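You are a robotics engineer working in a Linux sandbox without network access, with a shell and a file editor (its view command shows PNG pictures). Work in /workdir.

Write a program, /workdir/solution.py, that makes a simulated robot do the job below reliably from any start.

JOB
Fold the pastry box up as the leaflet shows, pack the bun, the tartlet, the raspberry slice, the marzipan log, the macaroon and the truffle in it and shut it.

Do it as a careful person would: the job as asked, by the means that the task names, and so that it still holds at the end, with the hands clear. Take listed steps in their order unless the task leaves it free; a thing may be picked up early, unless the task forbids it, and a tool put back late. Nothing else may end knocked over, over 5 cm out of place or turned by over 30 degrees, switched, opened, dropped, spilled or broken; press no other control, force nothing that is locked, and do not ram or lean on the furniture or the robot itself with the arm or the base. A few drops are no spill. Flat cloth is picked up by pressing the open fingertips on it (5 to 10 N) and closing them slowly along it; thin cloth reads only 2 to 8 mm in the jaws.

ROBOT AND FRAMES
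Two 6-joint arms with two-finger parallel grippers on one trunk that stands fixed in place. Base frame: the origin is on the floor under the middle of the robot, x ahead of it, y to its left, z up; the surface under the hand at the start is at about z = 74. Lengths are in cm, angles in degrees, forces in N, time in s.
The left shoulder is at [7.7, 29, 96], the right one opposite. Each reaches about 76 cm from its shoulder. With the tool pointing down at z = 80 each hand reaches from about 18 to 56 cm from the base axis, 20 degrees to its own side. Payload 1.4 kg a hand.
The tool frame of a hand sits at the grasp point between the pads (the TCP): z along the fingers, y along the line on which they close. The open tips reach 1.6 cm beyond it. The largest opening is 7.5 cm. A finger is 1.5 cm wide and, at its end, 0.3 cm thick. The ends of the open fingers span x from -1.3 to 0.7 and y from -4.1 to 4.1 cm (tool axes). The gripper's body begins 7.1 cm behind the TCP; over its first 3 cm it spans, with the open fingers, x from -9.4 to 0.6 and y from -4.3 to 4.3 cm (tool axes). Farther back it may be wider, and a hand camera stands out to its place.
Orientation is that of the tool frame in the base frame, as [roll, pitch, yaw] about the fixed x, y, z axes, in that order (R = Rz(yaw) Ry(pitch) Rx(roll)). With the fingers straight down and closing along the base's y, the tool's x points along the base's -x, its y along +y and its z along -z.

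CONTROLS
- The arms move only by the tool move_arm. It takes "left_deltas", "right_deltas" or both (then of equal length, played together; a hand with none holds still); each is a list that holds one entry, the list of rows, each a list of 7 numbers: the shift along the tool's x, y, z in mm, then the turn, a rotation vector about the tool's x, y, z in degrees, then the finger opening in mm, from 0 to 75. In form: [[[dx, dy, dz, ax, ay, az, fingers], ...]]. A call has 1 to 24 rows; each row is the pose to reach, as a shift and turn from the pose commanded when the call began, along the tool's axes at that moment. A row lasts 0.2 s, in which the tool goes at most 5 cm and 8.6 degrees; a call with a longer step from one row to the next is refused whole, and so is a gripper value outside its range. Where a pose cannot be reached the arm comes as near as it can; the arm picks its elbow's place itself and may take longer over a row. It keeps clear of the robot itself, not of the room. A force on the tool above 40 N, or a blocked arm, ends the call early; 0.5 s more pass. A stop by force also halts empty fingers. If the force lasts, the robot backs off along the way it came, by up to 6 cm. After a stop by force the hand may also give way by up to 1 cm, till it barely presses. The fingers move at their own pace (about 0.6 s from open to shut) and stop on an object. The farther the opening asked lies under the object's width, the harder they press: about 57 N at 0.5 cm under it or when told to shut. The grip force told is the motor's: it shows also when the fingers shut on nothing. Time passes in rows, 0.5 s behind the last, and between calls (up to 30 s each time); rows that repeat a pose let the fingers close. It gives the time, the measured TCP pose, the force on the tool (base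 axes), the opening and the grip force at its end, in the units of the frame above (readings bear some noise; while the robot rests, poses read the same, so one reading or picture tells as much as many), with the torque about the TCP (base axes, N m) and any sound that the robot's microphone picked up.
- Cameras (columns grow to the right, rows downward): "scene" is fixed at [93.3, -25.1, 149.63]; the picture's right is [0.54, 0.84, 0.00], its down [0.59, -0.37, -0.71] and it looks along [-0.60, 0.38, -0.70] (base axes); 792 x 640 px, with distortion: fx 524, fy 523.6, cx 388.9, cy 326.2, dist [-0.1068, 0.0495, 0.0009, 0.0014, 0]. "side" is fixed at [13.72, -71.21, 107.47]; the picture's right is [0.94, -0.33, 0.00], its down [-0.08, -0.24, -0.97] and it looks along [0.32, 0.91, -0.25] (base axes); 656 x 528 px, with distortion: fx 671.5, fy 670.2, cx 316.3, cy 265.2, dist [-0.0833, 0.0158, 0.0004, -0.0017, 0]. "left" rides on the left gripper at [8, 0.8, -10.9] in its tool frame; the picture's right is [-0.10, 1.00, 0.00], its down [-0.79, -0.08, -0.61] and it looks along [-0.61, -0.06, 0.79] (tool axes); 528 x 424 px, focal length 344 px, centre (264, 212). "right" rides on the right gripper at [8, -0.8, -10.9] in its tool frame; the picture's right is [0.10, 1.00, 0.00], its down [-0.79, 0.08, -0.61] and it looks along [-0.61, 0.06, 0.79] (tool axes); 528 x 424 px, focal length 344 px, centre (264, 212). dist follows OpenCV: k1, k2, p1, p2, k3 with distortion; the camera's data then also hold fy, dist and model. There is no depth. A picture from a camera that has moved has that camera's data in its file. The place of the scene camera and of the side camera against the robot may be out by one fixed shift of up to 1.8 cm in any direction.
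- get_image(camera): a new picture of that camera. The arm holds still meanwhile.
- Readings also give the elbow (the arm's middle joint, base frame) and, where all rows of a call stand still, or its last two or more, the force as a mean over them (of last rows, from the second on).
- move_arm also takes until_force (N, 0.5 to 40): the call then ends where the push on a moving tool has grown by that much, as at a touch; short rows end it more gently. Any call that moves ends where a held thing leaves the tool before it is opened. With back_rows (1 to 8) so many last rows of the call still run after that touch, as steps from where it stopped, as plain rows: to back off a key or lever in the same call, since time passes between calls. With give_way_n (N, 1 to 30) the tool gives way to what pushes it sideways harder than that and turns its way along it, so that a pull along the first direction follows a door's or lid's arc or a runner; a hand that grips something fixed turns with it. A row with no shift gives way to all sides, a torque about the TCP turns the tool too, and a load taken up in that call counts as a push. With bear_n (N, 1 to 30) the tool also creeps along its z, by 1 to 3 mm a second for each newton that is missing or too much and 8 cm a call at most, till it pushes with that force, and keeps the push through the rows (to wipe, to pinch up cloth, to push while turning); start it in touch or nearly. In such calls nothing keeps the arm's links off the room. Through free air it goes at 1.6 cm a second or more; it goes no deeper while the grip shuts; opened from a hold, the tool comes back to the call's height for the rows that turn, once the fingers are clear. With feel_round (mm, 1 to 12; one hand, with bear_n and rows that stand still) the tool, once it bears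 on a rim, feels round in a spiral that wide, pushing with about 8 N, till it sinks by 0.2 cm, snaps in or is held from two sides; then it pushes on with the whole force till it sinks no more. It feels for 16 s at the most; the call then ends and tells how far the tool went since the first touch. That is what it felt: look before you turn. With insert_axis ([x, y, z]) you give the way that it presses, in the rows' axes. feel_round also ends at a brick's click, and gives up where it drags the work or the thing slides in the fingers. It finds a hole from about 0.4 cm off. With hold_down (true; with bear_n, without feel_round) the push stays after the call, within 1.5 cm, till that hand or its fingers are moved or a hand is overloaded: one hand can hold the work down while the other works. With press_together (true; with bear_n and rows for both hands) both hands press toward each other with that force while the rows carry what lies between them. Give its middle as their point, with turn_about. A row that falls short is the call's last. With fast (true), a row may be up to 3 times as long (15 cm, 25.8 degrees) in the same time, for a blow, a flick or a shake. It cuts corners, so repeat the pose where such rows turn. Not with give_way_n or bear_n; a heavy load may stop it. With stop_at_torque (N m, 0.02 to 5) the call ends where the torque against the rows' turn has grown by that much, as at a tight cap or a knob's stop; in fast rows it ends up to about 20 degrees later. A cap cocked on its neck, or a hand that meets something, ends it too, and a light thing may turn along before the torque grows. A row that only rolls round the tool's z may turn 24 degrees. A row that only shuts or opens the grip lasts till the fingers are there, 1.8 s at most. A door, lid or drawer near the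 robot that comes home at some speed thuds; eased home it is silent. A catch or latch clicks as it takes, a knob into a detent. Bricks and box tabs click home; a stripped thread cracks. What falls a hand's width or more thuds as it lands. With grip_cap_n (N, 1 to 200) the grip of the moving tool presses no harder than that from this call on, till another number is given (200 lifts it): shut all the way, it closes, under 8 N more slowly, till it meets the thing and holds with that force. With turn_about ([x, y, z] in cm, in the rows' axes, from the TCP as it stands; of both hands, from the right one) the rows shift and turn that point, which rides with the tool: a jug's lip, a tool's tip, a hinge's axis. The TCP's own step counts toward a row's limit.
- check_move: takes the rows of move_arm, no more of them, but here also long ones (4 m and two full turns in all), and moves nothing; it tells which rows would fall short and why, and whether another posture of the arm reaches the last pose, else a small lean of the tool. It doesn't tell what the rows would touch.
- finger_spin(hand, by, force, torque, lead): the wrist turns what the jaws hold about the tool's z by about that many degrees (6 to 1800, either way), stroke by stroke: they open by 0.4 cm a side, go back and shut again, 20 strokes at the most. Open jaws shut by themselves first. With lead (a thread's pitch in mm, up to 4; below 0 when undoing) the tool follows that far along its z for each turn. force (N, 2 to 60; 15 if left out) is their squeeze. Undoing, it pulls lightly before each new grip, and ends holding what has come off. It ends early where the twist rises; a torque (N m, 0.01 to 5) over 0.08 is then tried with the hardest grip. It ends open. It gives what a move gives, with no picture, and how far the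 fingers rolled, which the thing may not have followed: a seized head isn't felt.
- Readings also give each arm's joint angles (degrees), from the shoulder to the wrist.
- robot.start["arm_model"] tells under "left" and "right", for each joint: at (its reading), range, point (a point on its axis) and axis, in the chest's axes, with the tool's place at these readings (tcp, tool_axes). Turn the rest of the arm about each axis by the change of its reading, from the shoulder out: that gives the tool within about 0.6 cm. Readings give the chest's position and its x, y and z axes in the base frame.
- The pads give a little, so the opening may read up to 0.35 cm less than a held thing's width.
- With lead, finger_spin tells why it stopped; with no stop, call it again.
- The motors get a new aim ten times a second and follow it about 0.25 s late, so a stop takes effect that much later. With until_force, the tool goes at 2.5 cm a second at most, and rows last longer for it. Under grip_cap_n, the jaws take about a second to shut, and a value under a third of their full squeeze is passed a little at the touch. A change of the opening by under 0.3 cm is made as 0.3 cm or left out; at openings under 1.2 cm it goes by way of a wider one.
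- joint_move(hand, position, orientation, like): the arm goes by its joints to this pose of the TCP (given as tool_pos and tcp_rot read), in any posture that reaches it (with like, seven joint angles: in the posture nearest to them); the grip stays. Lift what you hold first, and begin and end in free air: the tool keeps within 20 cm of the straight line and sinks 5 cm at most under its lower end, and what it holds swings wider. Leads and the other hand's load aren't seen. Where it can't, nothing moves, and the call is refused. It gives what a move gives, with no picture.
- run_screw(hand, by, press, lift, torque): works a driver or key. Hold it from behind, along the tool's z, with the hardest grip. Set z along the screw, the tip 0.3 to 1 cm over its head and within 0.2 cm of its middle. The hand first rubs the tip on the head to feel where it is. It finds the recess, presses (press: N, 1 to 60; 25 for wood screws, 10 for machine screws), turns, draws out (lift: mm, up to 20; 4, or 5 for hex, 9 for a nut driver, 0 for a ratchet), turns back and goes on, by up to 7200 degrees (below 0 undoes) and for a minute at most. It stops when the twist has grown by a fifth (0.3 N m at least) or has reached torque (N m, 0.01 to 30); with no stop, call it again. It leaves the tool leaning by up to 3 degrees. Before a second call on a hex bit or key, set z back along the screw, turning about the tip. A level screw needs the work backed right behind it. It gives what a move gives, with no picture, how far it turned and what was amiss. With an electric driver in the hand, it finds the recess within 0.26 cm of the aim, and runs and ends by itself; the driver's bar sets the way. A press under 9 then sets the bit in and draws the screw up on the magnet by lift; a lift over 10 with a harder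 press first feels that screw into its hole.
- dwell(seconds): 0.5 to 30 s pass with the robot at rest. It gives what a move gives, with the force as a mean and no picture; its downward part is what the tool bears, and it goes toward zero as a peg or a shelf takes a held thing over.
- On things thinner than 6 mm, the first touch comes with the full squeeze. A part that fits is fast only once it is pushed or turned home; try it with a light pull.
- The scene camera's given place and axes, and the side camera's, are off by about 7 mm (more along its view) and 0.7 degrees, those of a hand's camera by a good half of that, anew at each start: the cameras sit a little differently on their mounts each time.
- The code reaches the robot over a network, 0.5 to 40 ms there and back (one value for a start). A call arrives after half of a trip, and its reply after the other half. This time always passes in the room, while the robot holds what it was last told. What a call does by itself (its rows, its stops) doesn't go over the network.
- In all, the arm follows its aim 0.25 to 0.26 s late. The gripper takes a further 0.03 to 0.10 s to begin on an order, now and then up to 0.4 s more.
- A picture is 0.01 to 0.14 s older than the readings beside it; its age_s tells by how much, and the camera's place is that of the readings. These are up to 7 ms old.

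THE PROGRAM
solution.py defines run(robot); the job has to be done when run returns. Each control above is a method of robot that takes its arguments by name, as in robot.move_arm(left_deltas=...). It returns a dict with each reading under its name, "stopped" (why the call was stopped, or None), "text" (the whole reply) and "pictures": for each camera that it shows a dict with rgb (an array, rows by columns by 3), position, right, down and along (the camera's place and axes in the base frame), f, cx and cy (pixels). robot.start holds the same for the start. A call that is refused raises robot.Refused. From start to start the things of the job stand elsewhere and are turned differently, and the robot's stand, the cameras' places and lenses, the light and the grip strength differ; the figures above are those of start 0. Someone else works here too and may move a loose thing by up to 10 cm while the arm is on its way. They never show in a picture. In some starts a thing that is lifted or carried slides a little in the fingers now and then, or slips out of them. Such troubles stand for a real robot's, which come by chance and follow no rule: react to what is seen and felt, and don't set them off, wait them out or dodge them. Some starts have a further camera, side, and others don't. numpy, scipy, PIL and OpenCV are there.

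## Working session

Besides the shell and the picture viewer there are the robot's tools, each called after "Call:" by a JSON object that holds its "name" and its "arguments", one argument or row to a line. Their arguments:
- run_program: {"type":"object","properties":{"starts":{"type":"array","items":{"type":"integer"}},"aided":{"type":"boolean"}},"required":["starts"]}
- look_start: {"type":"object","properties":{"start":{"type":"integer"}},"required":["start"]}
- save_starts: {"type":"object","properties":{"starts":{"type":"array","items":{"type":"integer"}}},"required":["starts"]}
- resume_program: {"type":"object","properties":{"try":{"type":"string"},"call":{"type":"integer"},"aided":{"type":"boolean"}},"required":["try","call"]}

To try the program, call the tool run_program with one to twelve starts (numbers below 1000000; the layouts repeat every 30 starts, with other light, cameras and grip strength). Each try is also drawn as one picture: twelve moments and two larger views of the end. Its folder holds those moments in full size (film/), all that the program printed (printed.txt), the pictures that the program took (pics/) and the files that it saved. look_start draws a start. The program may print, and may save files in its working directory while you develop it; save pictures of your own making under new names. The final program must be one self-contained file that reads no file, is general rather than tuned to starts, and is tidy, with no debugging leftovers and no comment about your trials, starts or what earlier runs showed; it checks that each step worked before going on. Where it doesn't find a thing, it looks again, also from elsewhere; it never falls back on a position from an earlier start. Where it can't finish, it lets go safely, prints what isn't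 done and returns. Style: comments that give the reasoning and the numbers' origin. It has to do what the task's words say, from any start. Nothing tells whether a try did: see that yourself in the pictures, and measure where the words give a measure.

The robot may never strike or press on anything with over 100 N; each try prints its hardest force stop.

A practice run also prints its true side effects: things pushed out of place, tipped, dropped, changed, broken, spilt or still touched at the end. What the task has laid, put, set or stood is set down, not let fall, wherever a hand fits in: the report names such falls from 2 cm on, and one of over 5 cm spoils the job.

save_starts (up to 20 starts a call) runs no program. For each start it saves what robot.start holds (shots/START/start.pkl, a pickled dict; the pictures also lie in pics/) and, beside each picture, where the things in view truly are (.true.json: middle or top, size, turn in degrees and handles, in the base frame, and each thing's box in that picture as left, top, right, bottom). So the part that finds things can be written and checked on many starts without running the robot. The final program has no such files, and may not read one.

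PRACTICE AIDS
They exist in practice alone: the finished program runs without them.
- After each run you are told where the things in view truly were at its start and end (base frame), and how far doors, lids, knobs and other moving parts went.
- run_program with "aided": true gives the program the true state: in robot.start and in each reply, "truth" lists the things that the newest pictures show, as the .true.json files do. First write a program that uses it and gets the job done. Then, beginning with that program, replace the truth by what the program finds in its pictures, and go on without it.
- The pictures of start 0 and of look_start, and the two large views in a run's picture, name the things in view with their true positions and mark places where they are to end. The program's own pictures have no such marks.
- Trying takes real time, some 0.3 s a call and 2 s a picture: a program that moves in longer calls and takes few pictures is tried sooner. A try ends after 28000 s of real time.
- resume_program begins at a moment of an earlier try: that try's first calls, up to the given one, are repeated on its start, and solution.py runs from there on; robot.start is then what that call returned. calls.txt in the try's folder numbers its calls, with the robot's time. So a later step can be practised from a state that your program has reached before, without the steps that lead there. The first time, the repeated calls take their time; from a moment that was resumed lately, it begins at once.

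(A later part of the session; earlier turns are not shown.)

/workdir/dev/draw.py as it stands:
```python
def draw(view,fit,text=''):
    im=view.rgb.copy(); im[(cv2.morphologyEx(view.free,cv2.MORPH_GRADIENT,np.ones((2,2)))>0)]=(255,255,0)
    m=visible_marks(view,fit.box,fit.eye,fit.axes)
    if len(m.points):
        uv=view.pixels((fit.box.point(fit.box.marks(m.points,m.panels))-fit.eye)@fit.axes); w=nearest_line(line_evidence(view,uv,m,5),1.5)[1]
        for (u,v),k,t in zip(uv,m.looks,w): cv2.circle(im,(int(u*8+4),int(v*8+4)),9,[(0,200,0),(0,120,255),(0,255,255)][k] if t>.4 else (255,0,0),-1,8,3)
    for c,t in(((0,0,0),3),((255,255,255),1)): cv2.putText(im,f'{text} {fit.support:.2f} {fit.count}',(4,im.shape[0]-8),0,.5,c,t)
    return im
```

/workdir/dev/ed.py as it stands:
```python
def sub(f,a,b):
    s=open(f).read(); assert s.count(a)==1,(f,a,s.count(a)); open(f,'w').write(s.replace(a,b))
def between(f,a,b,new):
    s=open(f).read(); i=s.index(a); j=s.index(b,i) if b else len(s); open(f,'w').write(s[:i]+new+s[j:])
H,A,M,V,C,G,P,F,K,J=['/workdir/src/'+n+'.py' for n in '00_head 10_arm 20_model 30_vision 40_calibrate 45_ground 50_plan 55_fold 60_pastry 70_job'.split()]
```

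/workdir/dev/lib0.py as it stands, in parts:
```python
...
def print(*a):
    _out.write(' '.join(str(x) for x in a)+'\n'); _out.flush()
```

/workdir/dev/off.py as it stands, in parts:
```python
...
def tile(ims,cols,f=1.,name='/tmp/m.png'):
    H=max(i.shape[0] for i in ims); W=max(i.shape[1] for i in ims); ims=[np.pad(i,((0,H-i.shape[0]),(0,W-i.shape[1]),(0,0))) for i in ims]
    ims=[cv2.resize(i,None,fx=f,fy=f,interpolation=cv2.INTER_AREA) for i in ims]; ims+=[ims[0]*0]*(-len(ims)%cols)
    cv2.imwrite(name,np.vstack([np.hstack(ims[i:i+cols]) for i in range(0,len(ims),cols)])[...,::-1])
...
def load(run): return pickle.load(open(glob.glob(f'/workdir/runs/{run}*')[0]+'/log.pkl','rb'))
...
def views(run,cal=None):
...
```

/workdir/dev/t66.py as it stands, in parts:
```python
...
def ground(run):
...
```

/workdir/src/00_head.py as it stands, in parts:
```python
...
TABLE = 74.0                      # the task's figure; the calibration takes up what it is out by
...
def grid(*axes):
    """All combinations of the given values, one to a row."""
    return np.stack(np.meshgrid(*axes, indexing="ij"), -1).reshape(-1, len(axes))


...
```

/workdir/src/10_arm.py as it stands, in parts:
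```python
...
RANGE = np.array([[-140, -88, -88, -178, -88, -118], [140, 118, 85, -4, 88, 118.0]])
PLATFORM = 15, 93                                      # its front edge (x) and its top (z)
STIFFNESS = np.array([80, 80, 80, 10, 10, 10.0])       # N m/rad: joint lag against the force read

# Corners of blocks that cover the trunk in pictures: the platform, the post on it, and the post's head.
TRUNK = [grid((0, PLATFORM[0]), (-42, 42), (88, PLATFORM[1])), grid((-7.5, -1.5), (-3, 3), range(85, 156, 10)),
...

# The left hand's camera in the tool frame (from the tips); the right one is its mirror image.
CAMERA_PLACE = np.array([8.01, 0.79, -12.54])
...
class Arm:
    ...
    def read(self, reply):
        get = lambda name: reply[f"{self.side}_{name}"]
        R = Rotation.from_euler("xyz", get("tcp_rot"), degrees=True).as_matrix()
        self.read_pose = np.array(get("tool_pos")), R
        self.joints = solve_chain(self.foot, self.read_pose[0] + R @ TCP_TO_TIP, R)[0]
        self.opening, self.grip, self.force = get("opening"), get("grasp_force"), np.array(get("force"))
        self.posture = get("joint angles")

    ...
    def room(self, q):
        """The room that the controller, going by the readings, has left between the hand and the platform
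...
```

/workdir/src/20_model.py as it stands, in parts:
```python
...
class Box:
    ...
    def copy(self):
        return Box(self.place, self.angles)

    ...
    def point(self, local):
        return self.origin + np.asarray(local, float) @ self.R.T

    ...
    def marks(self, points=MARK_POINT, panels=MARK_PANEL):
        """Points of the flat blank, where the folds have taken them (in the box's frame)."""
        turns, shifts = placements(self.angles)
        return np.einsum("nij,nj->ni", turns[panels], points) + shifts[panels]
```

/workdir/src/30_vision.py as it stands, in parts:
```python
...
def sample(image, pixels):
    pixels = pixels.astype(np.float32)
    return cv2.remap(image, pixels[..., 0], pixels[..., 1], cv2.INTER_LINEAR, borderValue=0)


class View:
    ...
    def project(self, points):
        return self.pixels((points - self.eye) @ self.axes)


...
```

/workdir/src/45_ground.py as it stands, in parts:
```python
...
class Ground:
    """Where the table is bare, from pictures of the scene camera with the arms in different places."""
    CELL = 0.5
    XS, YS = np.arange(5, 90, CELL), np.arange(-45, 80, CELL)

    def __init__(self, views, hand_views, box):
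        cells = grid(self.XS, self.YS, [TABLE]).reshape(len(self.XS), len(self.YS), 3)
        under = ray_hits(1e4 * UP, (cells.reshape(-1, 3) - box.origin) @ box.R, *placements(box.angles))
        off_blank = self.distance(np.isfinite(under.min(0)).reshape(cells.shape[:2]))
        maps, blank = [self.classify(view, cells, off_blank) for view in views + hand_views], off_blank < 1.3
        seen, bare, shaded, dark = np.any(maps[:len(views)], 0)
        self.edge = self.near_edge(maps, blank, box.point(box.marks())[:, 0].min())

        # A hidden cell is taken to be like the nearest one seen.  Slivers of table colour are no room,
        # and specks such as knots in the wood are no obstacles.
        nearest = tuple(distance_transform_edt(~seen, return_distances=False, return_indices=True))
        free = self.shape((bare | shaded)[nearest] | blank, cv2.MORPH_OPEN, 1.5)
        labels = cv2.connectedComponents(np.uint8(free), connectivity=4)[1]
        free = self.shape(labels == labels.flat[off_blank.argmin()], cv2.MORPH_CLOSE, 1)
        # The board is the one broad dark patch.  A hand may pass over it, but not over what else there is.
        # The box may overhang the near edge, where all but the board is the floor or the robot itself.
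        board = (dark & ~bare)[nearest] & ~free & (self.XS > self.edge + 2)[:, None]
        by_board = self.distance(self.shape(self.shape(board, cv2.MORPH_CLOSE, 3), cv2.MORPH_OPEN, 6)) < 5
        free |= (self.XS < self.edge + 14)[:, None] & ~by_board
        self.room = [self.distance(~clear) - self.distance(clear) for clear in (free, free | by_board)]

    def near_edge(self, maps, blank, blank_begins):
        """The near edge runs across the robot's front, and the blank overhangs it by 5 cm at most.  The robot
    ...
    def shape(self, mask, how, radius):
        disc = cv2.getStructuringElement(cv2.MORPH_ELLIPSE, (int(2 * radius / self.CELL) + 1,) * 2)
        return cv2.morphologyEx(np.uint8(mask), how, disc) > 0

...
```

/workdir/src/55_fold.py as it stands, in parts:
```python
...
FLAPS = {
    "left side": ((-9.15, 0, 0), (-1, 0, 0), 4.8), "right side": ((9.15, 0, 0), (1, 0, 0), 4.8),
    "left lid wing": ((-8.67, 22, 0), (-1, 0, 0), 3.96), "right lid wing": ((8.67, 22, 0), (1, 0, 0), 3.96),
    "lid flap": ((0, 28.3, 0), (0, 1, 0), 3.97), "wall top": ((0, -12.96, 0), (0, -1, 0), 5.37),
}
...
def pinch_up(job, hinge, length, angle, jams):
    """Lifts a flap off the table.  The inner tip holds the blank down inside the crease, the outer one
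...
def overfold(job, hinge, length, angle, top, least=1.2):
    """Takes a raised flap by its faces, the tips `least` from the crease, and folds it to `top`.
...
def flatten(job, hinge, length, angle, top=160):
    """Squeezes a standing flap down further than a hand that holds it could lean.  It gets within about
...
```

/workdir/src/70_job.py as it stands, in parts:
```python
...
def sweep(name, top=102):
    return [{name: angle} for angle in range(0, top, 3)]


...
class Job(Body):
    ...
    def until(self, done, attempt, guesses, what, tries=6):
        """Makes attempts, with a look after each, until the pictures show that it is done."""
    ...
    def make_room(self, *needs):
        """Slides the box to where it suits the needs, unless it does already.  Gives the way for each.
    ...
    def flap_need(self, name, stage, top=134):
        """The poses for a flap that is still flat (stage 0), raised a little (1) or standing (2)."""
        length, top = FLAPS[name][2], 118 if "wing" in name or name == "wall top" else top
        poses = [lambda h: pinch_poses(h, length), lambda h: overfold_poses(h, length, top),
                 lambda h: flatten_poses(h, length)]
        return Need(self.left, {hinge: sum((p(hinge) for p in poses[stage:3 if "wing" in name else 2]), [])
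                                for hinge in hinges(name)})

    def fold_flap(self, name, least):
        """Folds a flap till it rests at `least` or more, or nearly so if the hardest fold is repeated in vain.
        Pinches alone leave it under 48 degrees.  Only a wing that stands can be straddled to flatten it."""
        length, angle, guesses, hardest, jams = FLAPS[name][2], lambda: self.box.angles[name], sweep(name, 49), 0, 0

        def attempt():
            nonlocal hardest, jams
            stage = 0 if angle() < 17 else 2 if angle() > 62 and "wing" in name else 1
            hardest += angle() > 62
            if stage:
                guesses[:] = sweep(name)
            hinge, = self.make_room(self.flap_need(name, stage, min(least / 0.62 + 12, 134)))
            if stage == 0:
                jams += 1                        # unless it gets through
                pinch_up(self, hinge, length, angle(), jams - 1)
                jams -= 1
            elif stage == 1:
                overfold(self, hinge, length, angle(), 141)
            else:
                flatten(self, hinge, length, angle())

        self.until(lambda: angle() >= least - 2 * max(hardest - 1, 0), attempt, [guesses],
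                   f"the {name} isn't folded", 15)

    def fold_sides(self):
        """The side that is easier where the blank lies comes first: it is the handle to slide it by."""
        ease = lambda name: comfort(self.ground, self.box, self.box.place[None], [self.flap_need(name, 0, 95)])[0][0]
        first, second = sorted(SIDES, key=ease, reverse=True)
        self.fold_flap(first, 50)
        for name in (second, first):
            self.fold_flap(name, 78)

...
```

```bash
cd /workdir; python dev/t34.py 099_start2019 444 lW
```

```text
>> 444 look @29.3,10.1,-21 err 0.2,0.1,-1.3 lW=100/58 s0.79
0:118 3:118 6:118 9:118 12:112 15:112 18:111 21:111 24:111 27:111 30:111 33:111 36:112 39:113 42:115 45:117 48:121 51:124 54:126 57:128 60:127 63:125 66:127 69:124 72:121 75:117 78:118 81:119 84:119 87:118 90:116 93:117 96:121 99:126 102:135 105:134 108:131 111:129
truth 127.31374198463769 104.12754159283159 read 107.4964101537573
```

View /tmp/m.png

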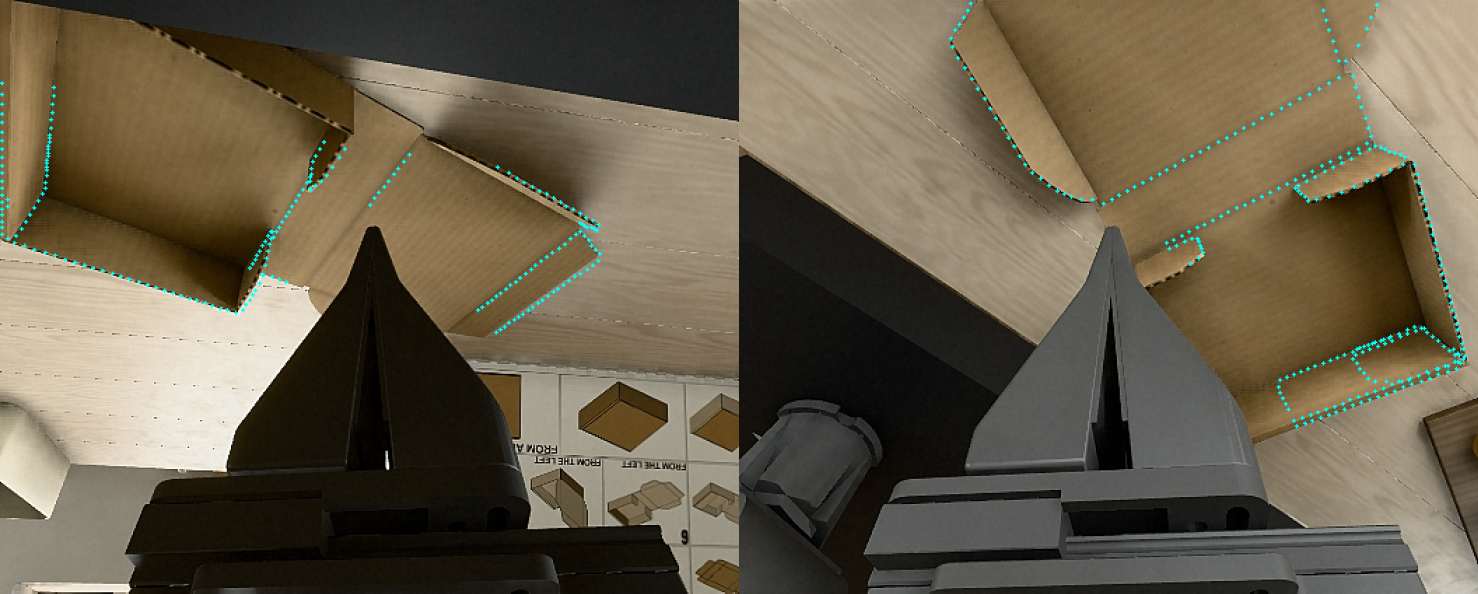

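```bash
cd /workdir; cat > /tmp/v.py <<'E'
exec(open('/workdir/dev/off.py').read())
from scipy.optimize import least_squares
vs=[]
for run in ('099_start2027','066_start3','099_start2032','096_start2017','081_start33','099_start2028'):
    M=pickle.load(open(f'/workdir/runs/{run}/marks.pkl','rb')); d=pickle.loads(M['bearings'][1])
    for n,c,v,tb,arm in views(run):
        if c=='scene': v.eye,v.axes=d['extra']['mount']; vs.append(v); break
obs=[(0,-1,372,353),(1,-1,888-515,398),(2,1,1248-1030,328),(3,1,298,737-416),(5,1,1368-1030,572-416),(5,-1,1086-1030,571-416)]
r=least_squares(lambda p:np.concatenate([vs[k].project(p*[1,s,1])-np.array([u,v])/.65 for k,s,u,v in obs]),[13,40,86]); print(r.x,r.fun)
ims=[]
for n,c,v,tb,arm in views('099_start2019'):
    if n in (442,444): vs.append(v)
for v in vs:
    im=v.rgb.copy()
    for part in [grid((-9,r.x[0]),np.linspace(-r.x[1],r.x[1],15),(80,r.x[2]))]+[grid((1,11),(y-5,y+5),(85,96)) for y in (30,-30)]:
        part=part[(part-v.eye)@v.axes[:,2]>2]
        if len(part)>2: cv2.polylines(im,[cv2.convexHull(np.int32(v.project(part)))],True,(255,0,0),1)
    ims.append(im)
tile(ims,3,.65)
E
python /tmp/v.py
```

```text
[15.94 43.34 85.11] [ -2.21   7.16  -2.04  -5.76  -5.2   -0.93   4.83   1.53  -5.63   5.12 -11.41  -1.78]
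```

View /tmp/m.png

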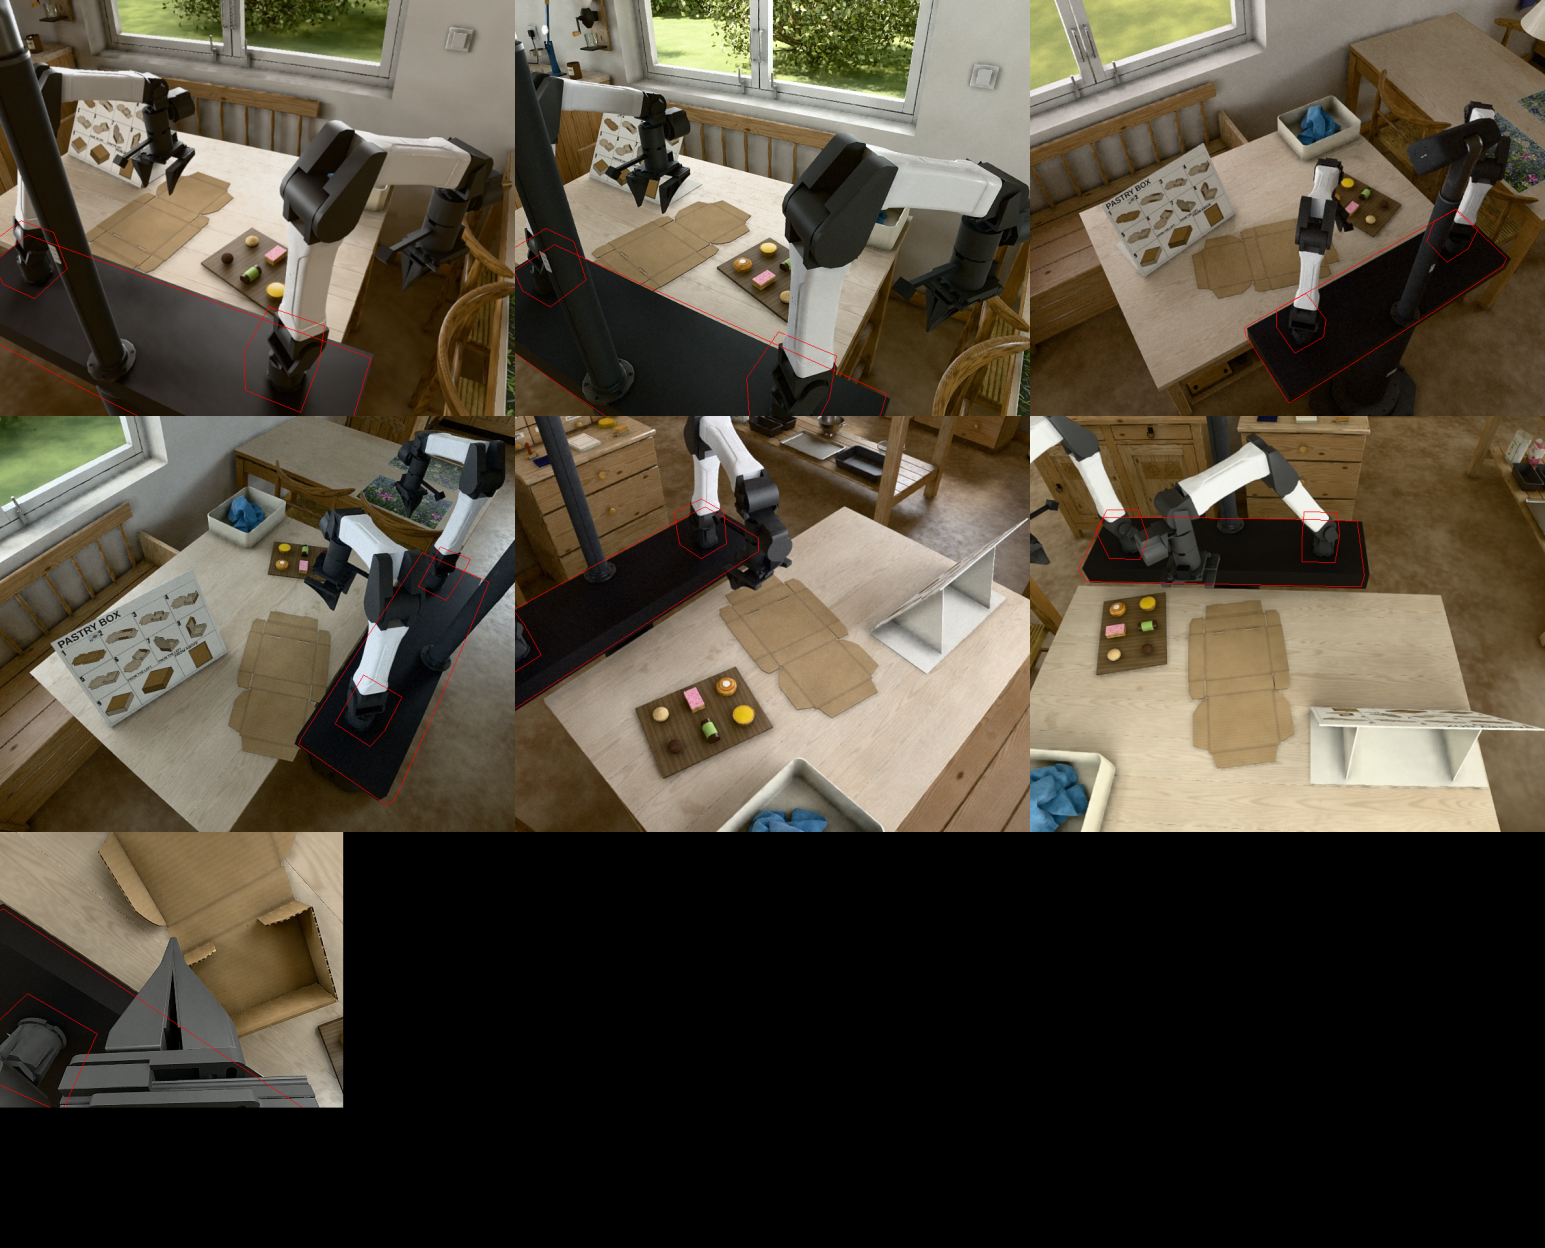

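```bash
cd /workdir; cat > /tmp/e.py <<'E'
exec(open('/workdir/dev/ed.py').read())
between(A,'# Corners of blocks that cover','# The left hand\'s camera','''# Points of the blocks that cover the trunk in pictures: the platform, the turrets, the post and its head.
TRUNK = [grid((-9, 16), range(-44, 45, 4), (80, 85)), grid((1, 11), (25, 35), (85, 96)),
         grid((1, 11), (-35, -25), (85, 96)), grid((-7.5, -1.5), (-3, 3), range(85, 156, 10)),
         grid((-4, 12), (-5, 5), (138, 152))]

''')
sub(A,"# its front edge (x) and its top (z)","# the x and z within which the controller keeps the hands out")
between(J,'    def fold_flap(self','    def fold_sides','''    def fold_flap(self, name, least):
        """Folds a flap till it rests at `least` or more, or nearly so if the hardest fold is repeated in vain.
        Pinches leave it under 48 degrees and folds in the hand under 85, which spares the looks some false
        matches.  So a wing has to be flattened, too; only one that stands can be straddled for that."""
        length, wing, angle = FLAPS[name][2], "wing" in name, lambda: self.box.angles[name]
        guesses, hardest, jams = sweep(name, 49), 0, 0

        def attempt():
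            nonlocal hardest, jams
            stage = 0 if angle() < 17 else 2 if angle() > 62 and wing else 1
            hardest += angle() > 62
            guesses[:] = sweep(name, max((49, 85, 102)[stage], guesses[-1][name] + 1))
            hinge, = self.make_room(self.flap_need(name, stage, min(least / 0.62 + 12, 134)))
            if stage == 0:
                jams += 1                        # unless it gets through
                pinch_up(self, hinge, length, angle(), jams - 1)
                jams -= 1
            elif stage == 1:
                overfold(self, hinge, length, angle(), 141)
            else:
                flatten(self, hinge, length, angle())

        folded = lambda: angle() >= least - 2 * max(hardest - 1, 0) and (hardest or not wing)
        self.until(folded, attempt, [guesses], f"the {name} isn't folded", 15)

''')
E
python /tmp/e.py; python dev/wrapl.py; python dev/t34.py 099_start2019 444 lW; rm /tmp/gv_*; cat > dev/t67.py <<'E'
__name__='x'
exec(open('/workdir/dev/t66.py').read())
ims=[]
for run in sys.argv[2:]:
    g,box,_=ground(run); M=pickle.load(open(f'/workdir/runs/{run}/marks.pkl','rb')); d=pickle.loads(M['bearings'][1]); old=pickle.loads(zlib.decompress(d['extra']['ground']))
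    for n,c,v,tb,arm in views(run):
        if n>M['bearings'][0]: break
        if c=='scene': w=v
    w.eye,w.axes=d['extra']['mount']; cells=grid(g.XS,g.YS,[TABLE]).reshape(len(g.XS),len(g.YS),3); k=1.25
    uv=w.project(cells); im=sample(w.rgb,uv); im=(im*(0.5+0.5*sample(w.free,uv))[...,None]).astype(np.uint8); im=cv2.resize(im,None,fx=k,fy=k)
    for r,col in ((old['room'][0],(0,255,0)),(g.room[0],(255,0,0)),(g.room[1],(0,0,255))):
        cs,_=cv2.findContours(np.uint8(cv2.resize(np.float32(r),None,fx=k,fy=k)>0),cv2.RETR_LIST,cv2.CHAIN_APPROX_NONE); cv2.drawContours(im,cs,-1,col,1)
    im[int((g.edge-5)*2*k)]=(255,255,0)
    im=np.ascontiguousarray(im[::-1,::-1]); cv2.putText(im,run.split('start')[1],(3,14),0,.5,(255,255,0),1); ims.append(im)
tile(ims,5,name=sys.argv[1])
E
R1=$(for f in runs/{099,096}*/marks.pkl; do basename $(dirname $f); done | sort -t_ -k2 -u); R2=$(for f in runs/{081,082}*/marks.pkl; do basename $(dirname $f); done); (timeout 570 python dev/t67.py /tmp/a.png $R1 & timeout 570 python dev/t67.py /tmp/m2.png $R2 073_start58 073_start59 066_start3; wait)
```

```text
>> 444 look @29.3,10.1,-21 err 0.2,0.1,-1.3 lW=100/58 s0.79
0:132 3:132 6:132 9:133 12:126 15:126 18:127 21:126 24:126 27:126 30:127 33:128 36:130 39:132 42:134 45:137 48:140 51:144 54:146 57:147 60:146 63:143 66:148 69:145 72:142 75:138 78:139 81:139 84:139 87:138 90:137 93:137 96:141 99:147 102:155 105:154 108:151 111:149
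truth 146.76244299469784 121.5728068147092 read 130.042885585492
```

View /tmp/a.png

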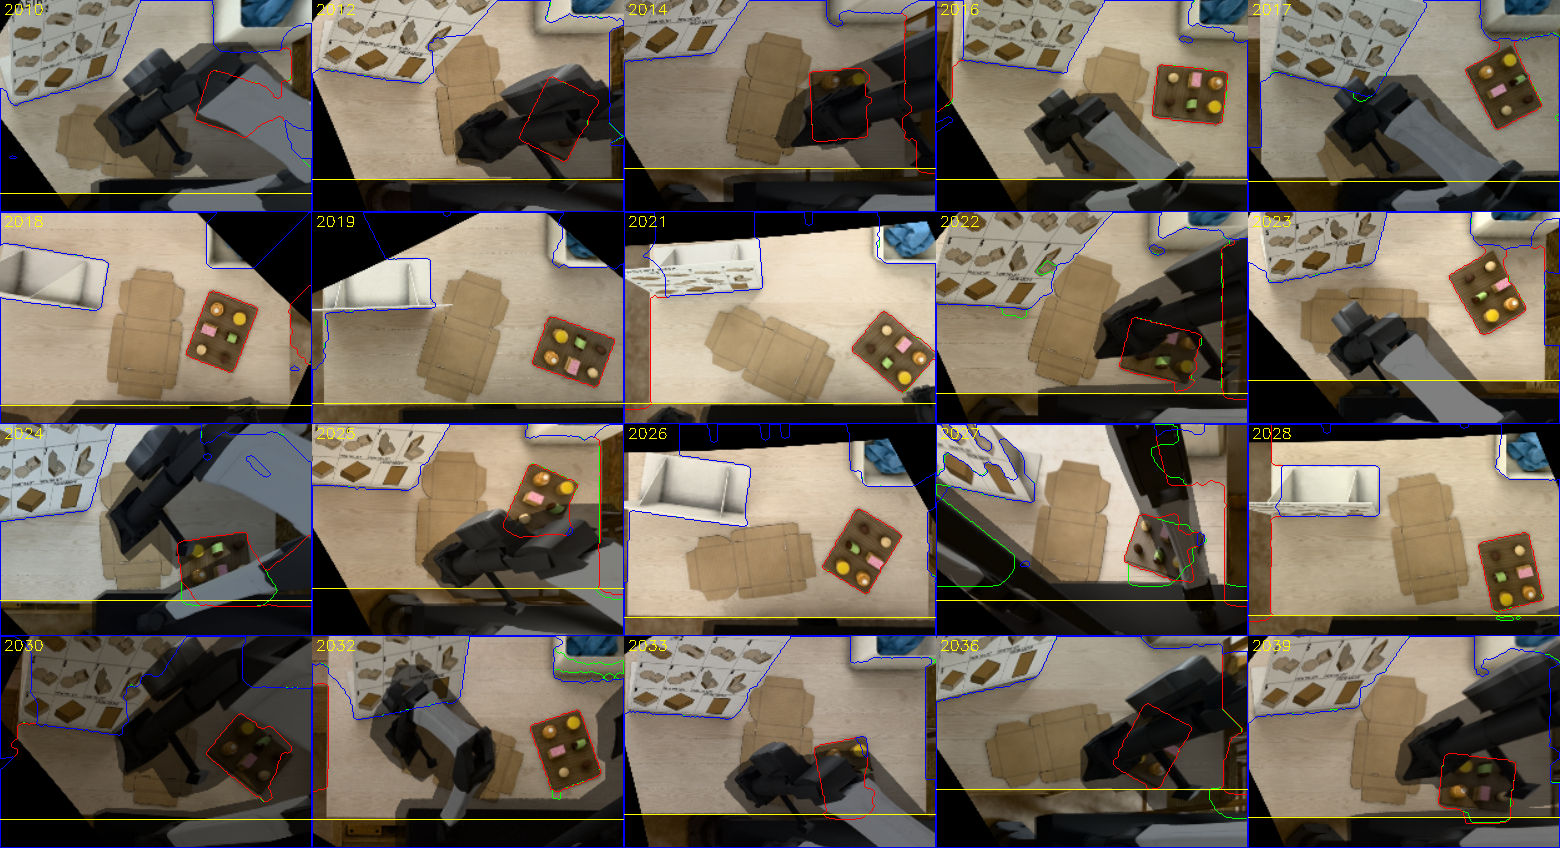

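View /tmp/m2.png

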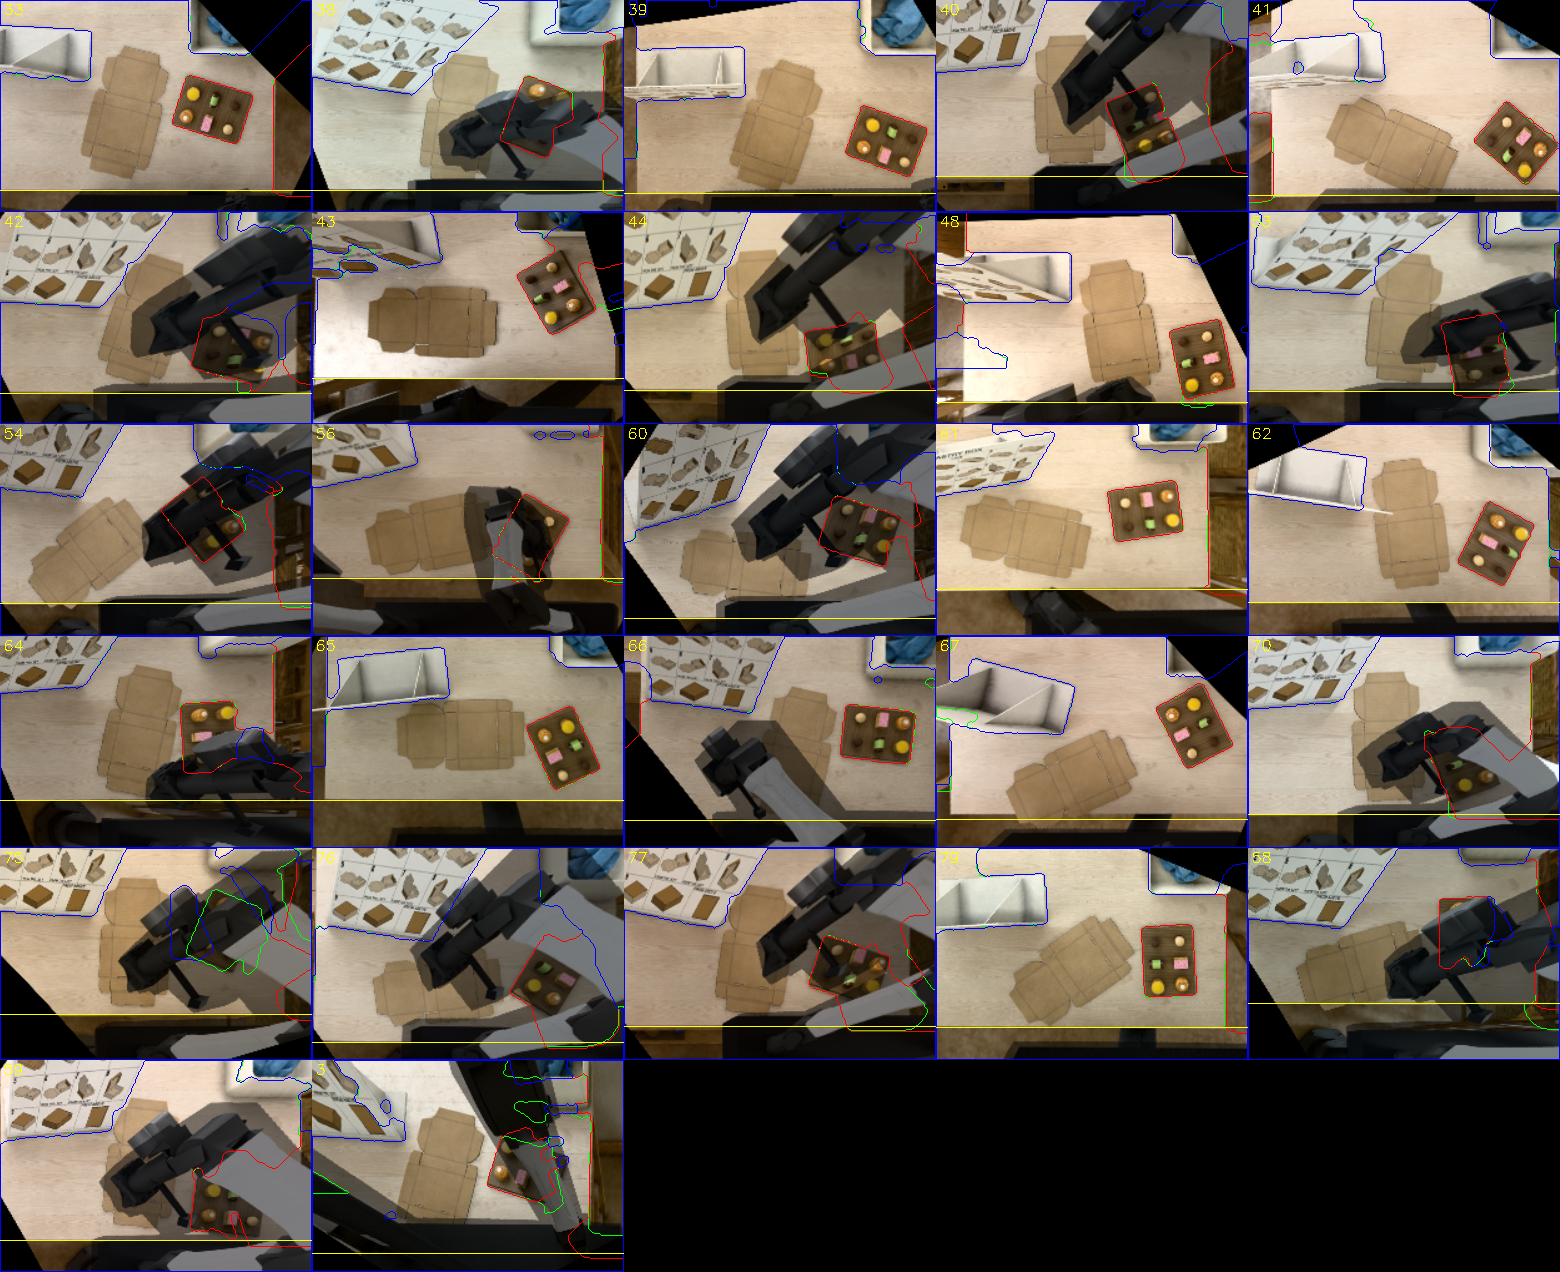

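```bash
cd /workdir; cat > /tmp/e.py <<'E'
exec(open('/workdir/dev/ed.py').read())
sub(G,'''        seen, bare, shaded, dark = np.any(maps[:len(views)], 0)
        self.edge = self.near_edge(maps, blank, box.point(box.marks())[:, 0].min())

        # A hidden cell is taken to be like the nearest one seen.  Slivers of table colour are no room,
        # and specks such as knots in the wood are no obstacles.
''','''        self.edge = self.near_edge(maps, blank, box.point(box.marks())[:, 0].min())

        # The hand's camera may take the leaflet for table, so it only fills in what the robot hides from the
        # other.  A cell that neither sees is taken to be like the nearest one seen.
        from_afar, from_near = np.any(maps[:len(views)], 0), np.any(maps[len(views):], 0)
        seen, bare, shaded, dark = np.where(from_afar[0], from_afar, from_near)
''')
sub(G,'''        free = self.shape((bare | shaded)[nearest] | blank''','''        # Slivers of table colour are no room, and specks such as knots in the wood are no obstacles.
        free = self.shape((bare | shaded)[nearest] | blank''')
sub(G,'''from pictures of the scene camera with the arms in different places."""''','''from pictures of the scene camera with the arms in different places,
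    and from those that the left hand took for its calibration."""''')
E
python /tmp/e.py; rm /tmp/gv_*; R1=$(for f in runs/{099,096}*/marks.pkl; do basename $(dirname $f); done | sort -t_ -k2 -u); R2=$(for f in runs/{081,082}*/marks.pkl; do basename $(dirname $f); done); (timeout 570 python dev/t67.py /tmp/a.png $R1 & timeout 570 python dev/t67.py /tmp/m2.png $R2 073_start58 073_start59 066_start3; wait)
```

```text
(no output)
```

View /tmp/a.png

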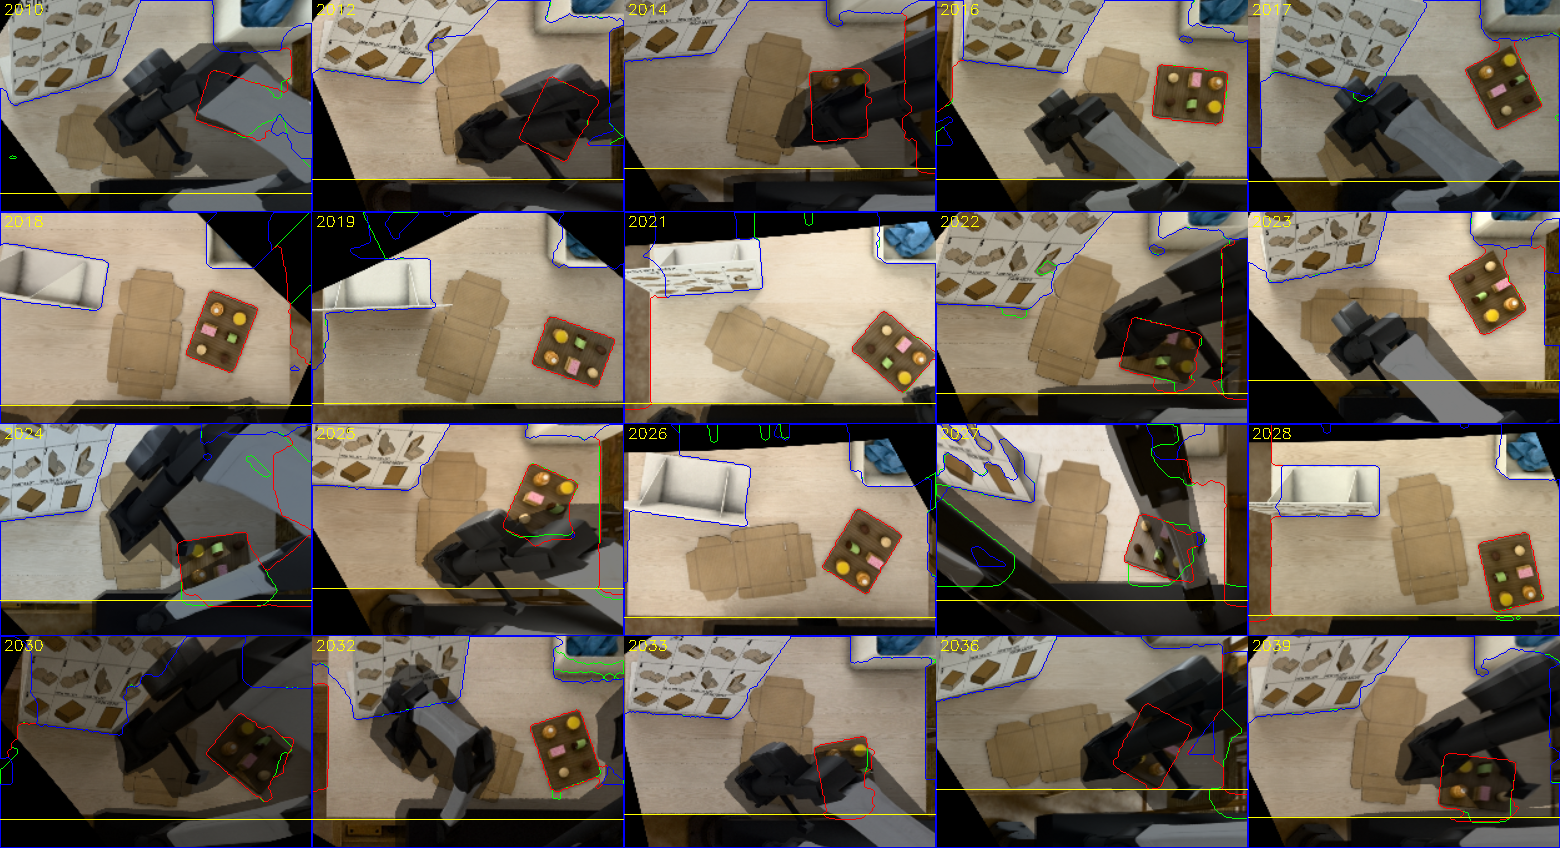

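View /tmp/m2.png

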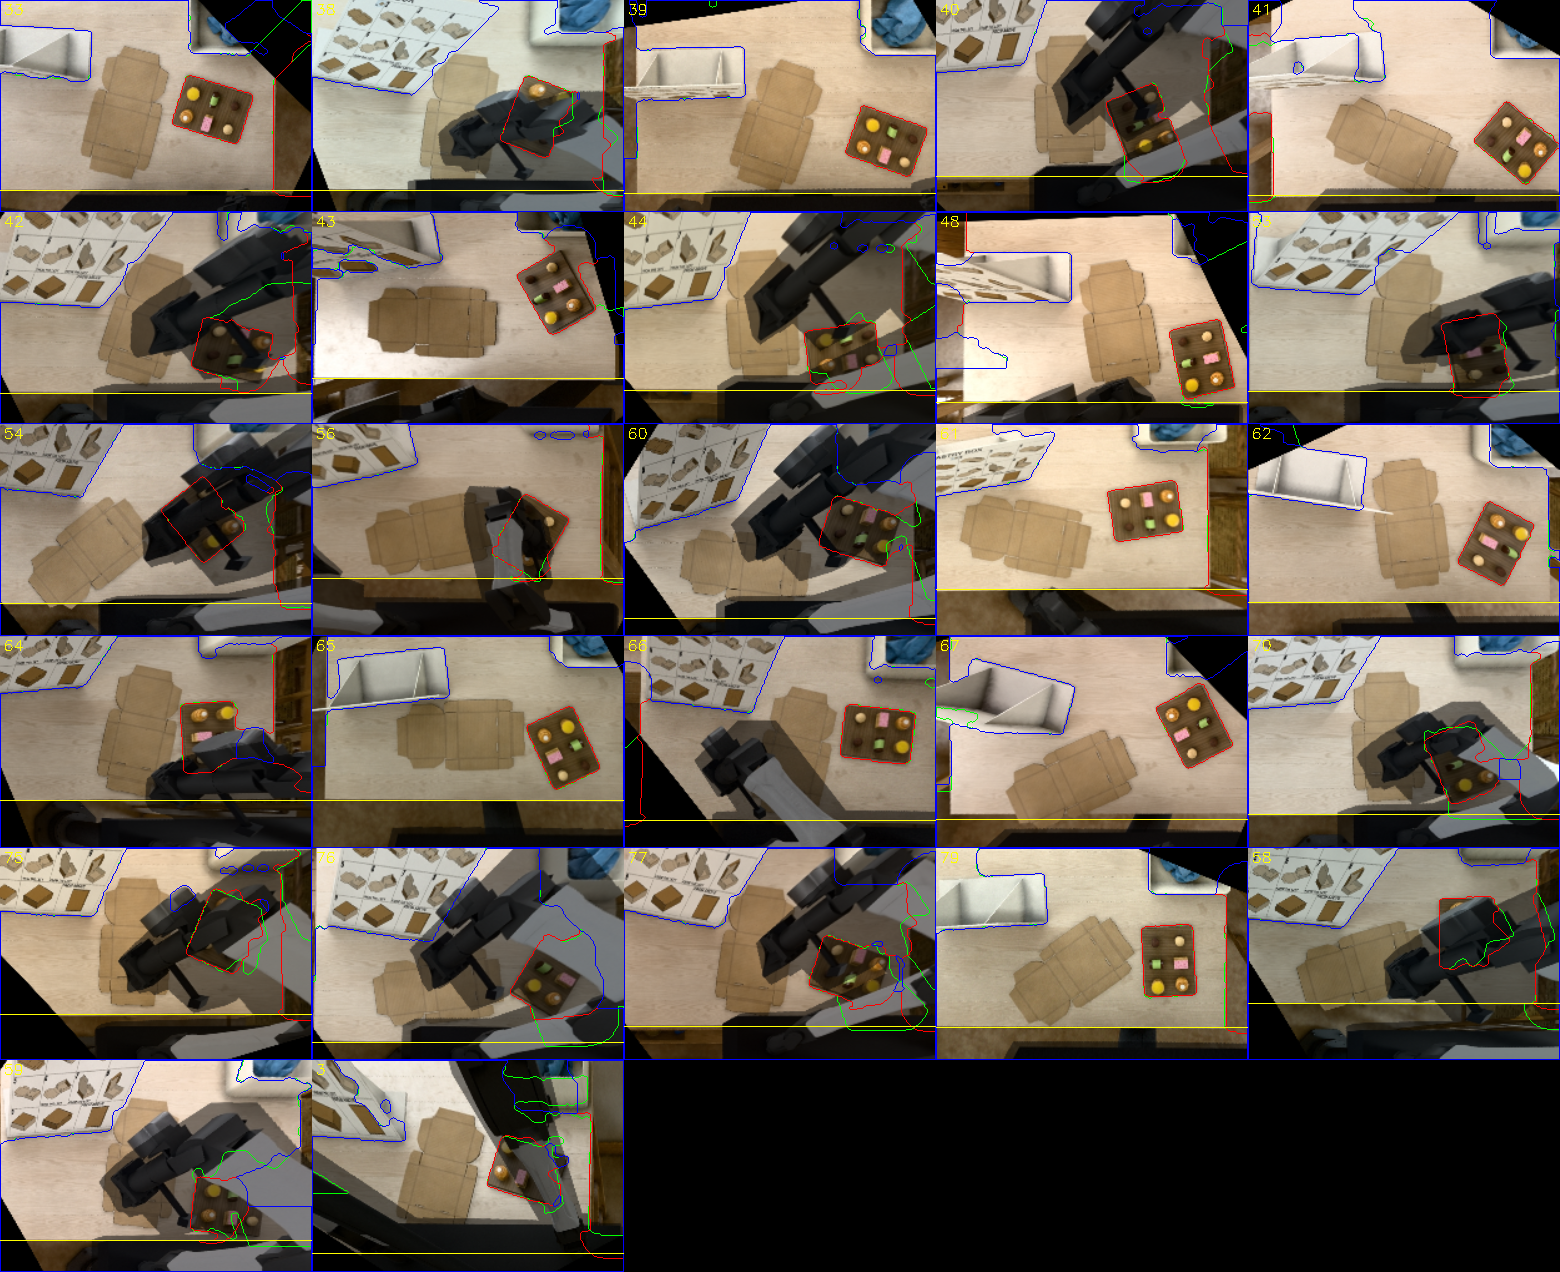

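```bash
cd /workdir; cat > /tmp/e.py <<'E'
exec(open('/workdir/dev/ed.py').read())
between(G,"        # The hand's camera may take the leaflet","        nearest = ",'''        # The hand's camera is more easily misled, so it only fills in the table and the board where the robot
        # hides them from the other.  What is left is taken to be like the nearest cell seen.
        from_afar, from_near = np.any(maps[:len(views)], 0), np.any(maps[len(views):], 0)
        from_near[0] = from_near[1:].any(0)
        seen, bare, shaded, dark = np.where(from_afar[0], from_afar, from_near)
''')
E
python /tmp/e.py; sed -n 1,50p src/45_ground.py; rm /tmp/gv_*; R1="099_start2027 099_start2036 099_start2032 096_start2010 096_start2024"; R2="082_start75 082_start77 082_start70 073_start59 066_start3"; (timeout 570 python dev/t67.py /tmp/a.png $R1 & timeout 570 python dev/t67.py /tmp/m2.png $R2; wait); python -c "
import cv2,numpy as np
cv2.imwrite('/tmp/a.png',np.vstack([cv2.imread('/tmp/a.png'),cv2.imread('/tmp/m2.png')]))"
```

```text
# ---------------------------------------------------------------------------------- the free table

class Ground:
    """Where the table is bare, from pictures of the scene camera with the arms in different places,
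    and from those that the left hand took for its calibration."""
    CELL = 0.5
    XS, YS = np.arange(5, 90, CELL), np.arange(-45, 80, CELL)

    def __init__(self, views, hand_views, box):
        cells = grid(self.XS, self.YS, [TABLE]).reshape(len(self.XS), len(self.YS), 3)
        under = ray_hits(1e4 * UP, (cells.reshape(-1, 3) - box.origin) @ box.R, *placements(box.angles))
        off_blank = self.distance(np.isfinite(under.min(0)).reshape(cells.shape[:2]))
        maps, blank = [self.classify(view, cells, off_blank) for view in views + hand_views], off_blank < 1.3
        self.edge = self.near_edge(maps, blank, box.point(box.marks())[:, 0].min())

        # The hand's camera is more easily misled, so it only fills in the table and the board where the robot
        # hides them from the other.  What is left is taken to be like the nearest cell seen.
        from_afar, from_near = np.any(maps[:len(views)], 0), np.any(maps[len(views):], 0)
        from_near[0] = from_near[1:].any(0)
        seen, bare, shaded, dark = np.where(from_afar[0], from_afar, from_near)
        nearest = tuple(distance_transform_edt(~seen, return_distances=False, return_indices=True))
        # Slivers of table colour are no room, and specks such as knots in the wood are no obstacles.
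        free = self.shape((bare | shaded)[nearest] | blank, cv2.MORPH_OPEN, 1.5)
        labels = cv2.connectedComponents(np.uint8(free), connectivity=4)[1]
        free = self.shape(labels == labels.flat[off_blank.argmin()], cv2.MORPH_CLOSE, 1)
        # The board is the one broad dark patch.  A hand may pass over it, but not over what else there is.
        # The box may overhang the near edge, where all but the board is the floor or the robot itself.
        board = (dark & ~bare)[nearest] & ~free & (self.XS > self.edge + 2)[:, None]
        by_board = self.distance(self.shape(self.shape(board, cv2.MORPH_CLOSE, 3), cv2.MORPH_OPEN, 6)) < 5
        free |= (self.XS < self.edge + 14)[:, None] & ~by_board
        self.room = [self.distance(~clear) - self.distance(clear) for clear in (free, free | by_board)]

    def near_edge(self, maps, blank, blank_begins):
        """The near edge runs across the robot's front, and the blank overhangs it by 5 cm at most.  The robot
        may hide it from the scene camera, so the hand's pictures have a vote as well: each for the
        places where 2 cm of table follow on 2 cm of something else."""
        votes, xs = 0, self.XS[:-5] + 1
        for seen, bare, *_ in maps:
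            table = cv2.blur(np.float32(seen * np.where(bare | blank, 1, -1)), (1, 4))
            votes += ((table[5:] > 0.9) & (table[:-5] < -0.9))[:, (self.YS > -10) & (self.YS < 60)].sum(1)
        votes = votes * (xs < blank_begins + 5)
        return xs[votes.argmax()] if votes.max() > 20 else blank_begins

    def distance(self, mask):
        return distance_transform_edt(~mask) * self.CELL

    def shape(self, mask, how, radius):
        disc = cv2.getStructuringElement(cv2.MORPH_ELLIPSE, (int(2 * radius / self.CELL) + 1,) * 2)
        return cv2.morphologyEx(np.uint8(mask), how, disc) > 0
```

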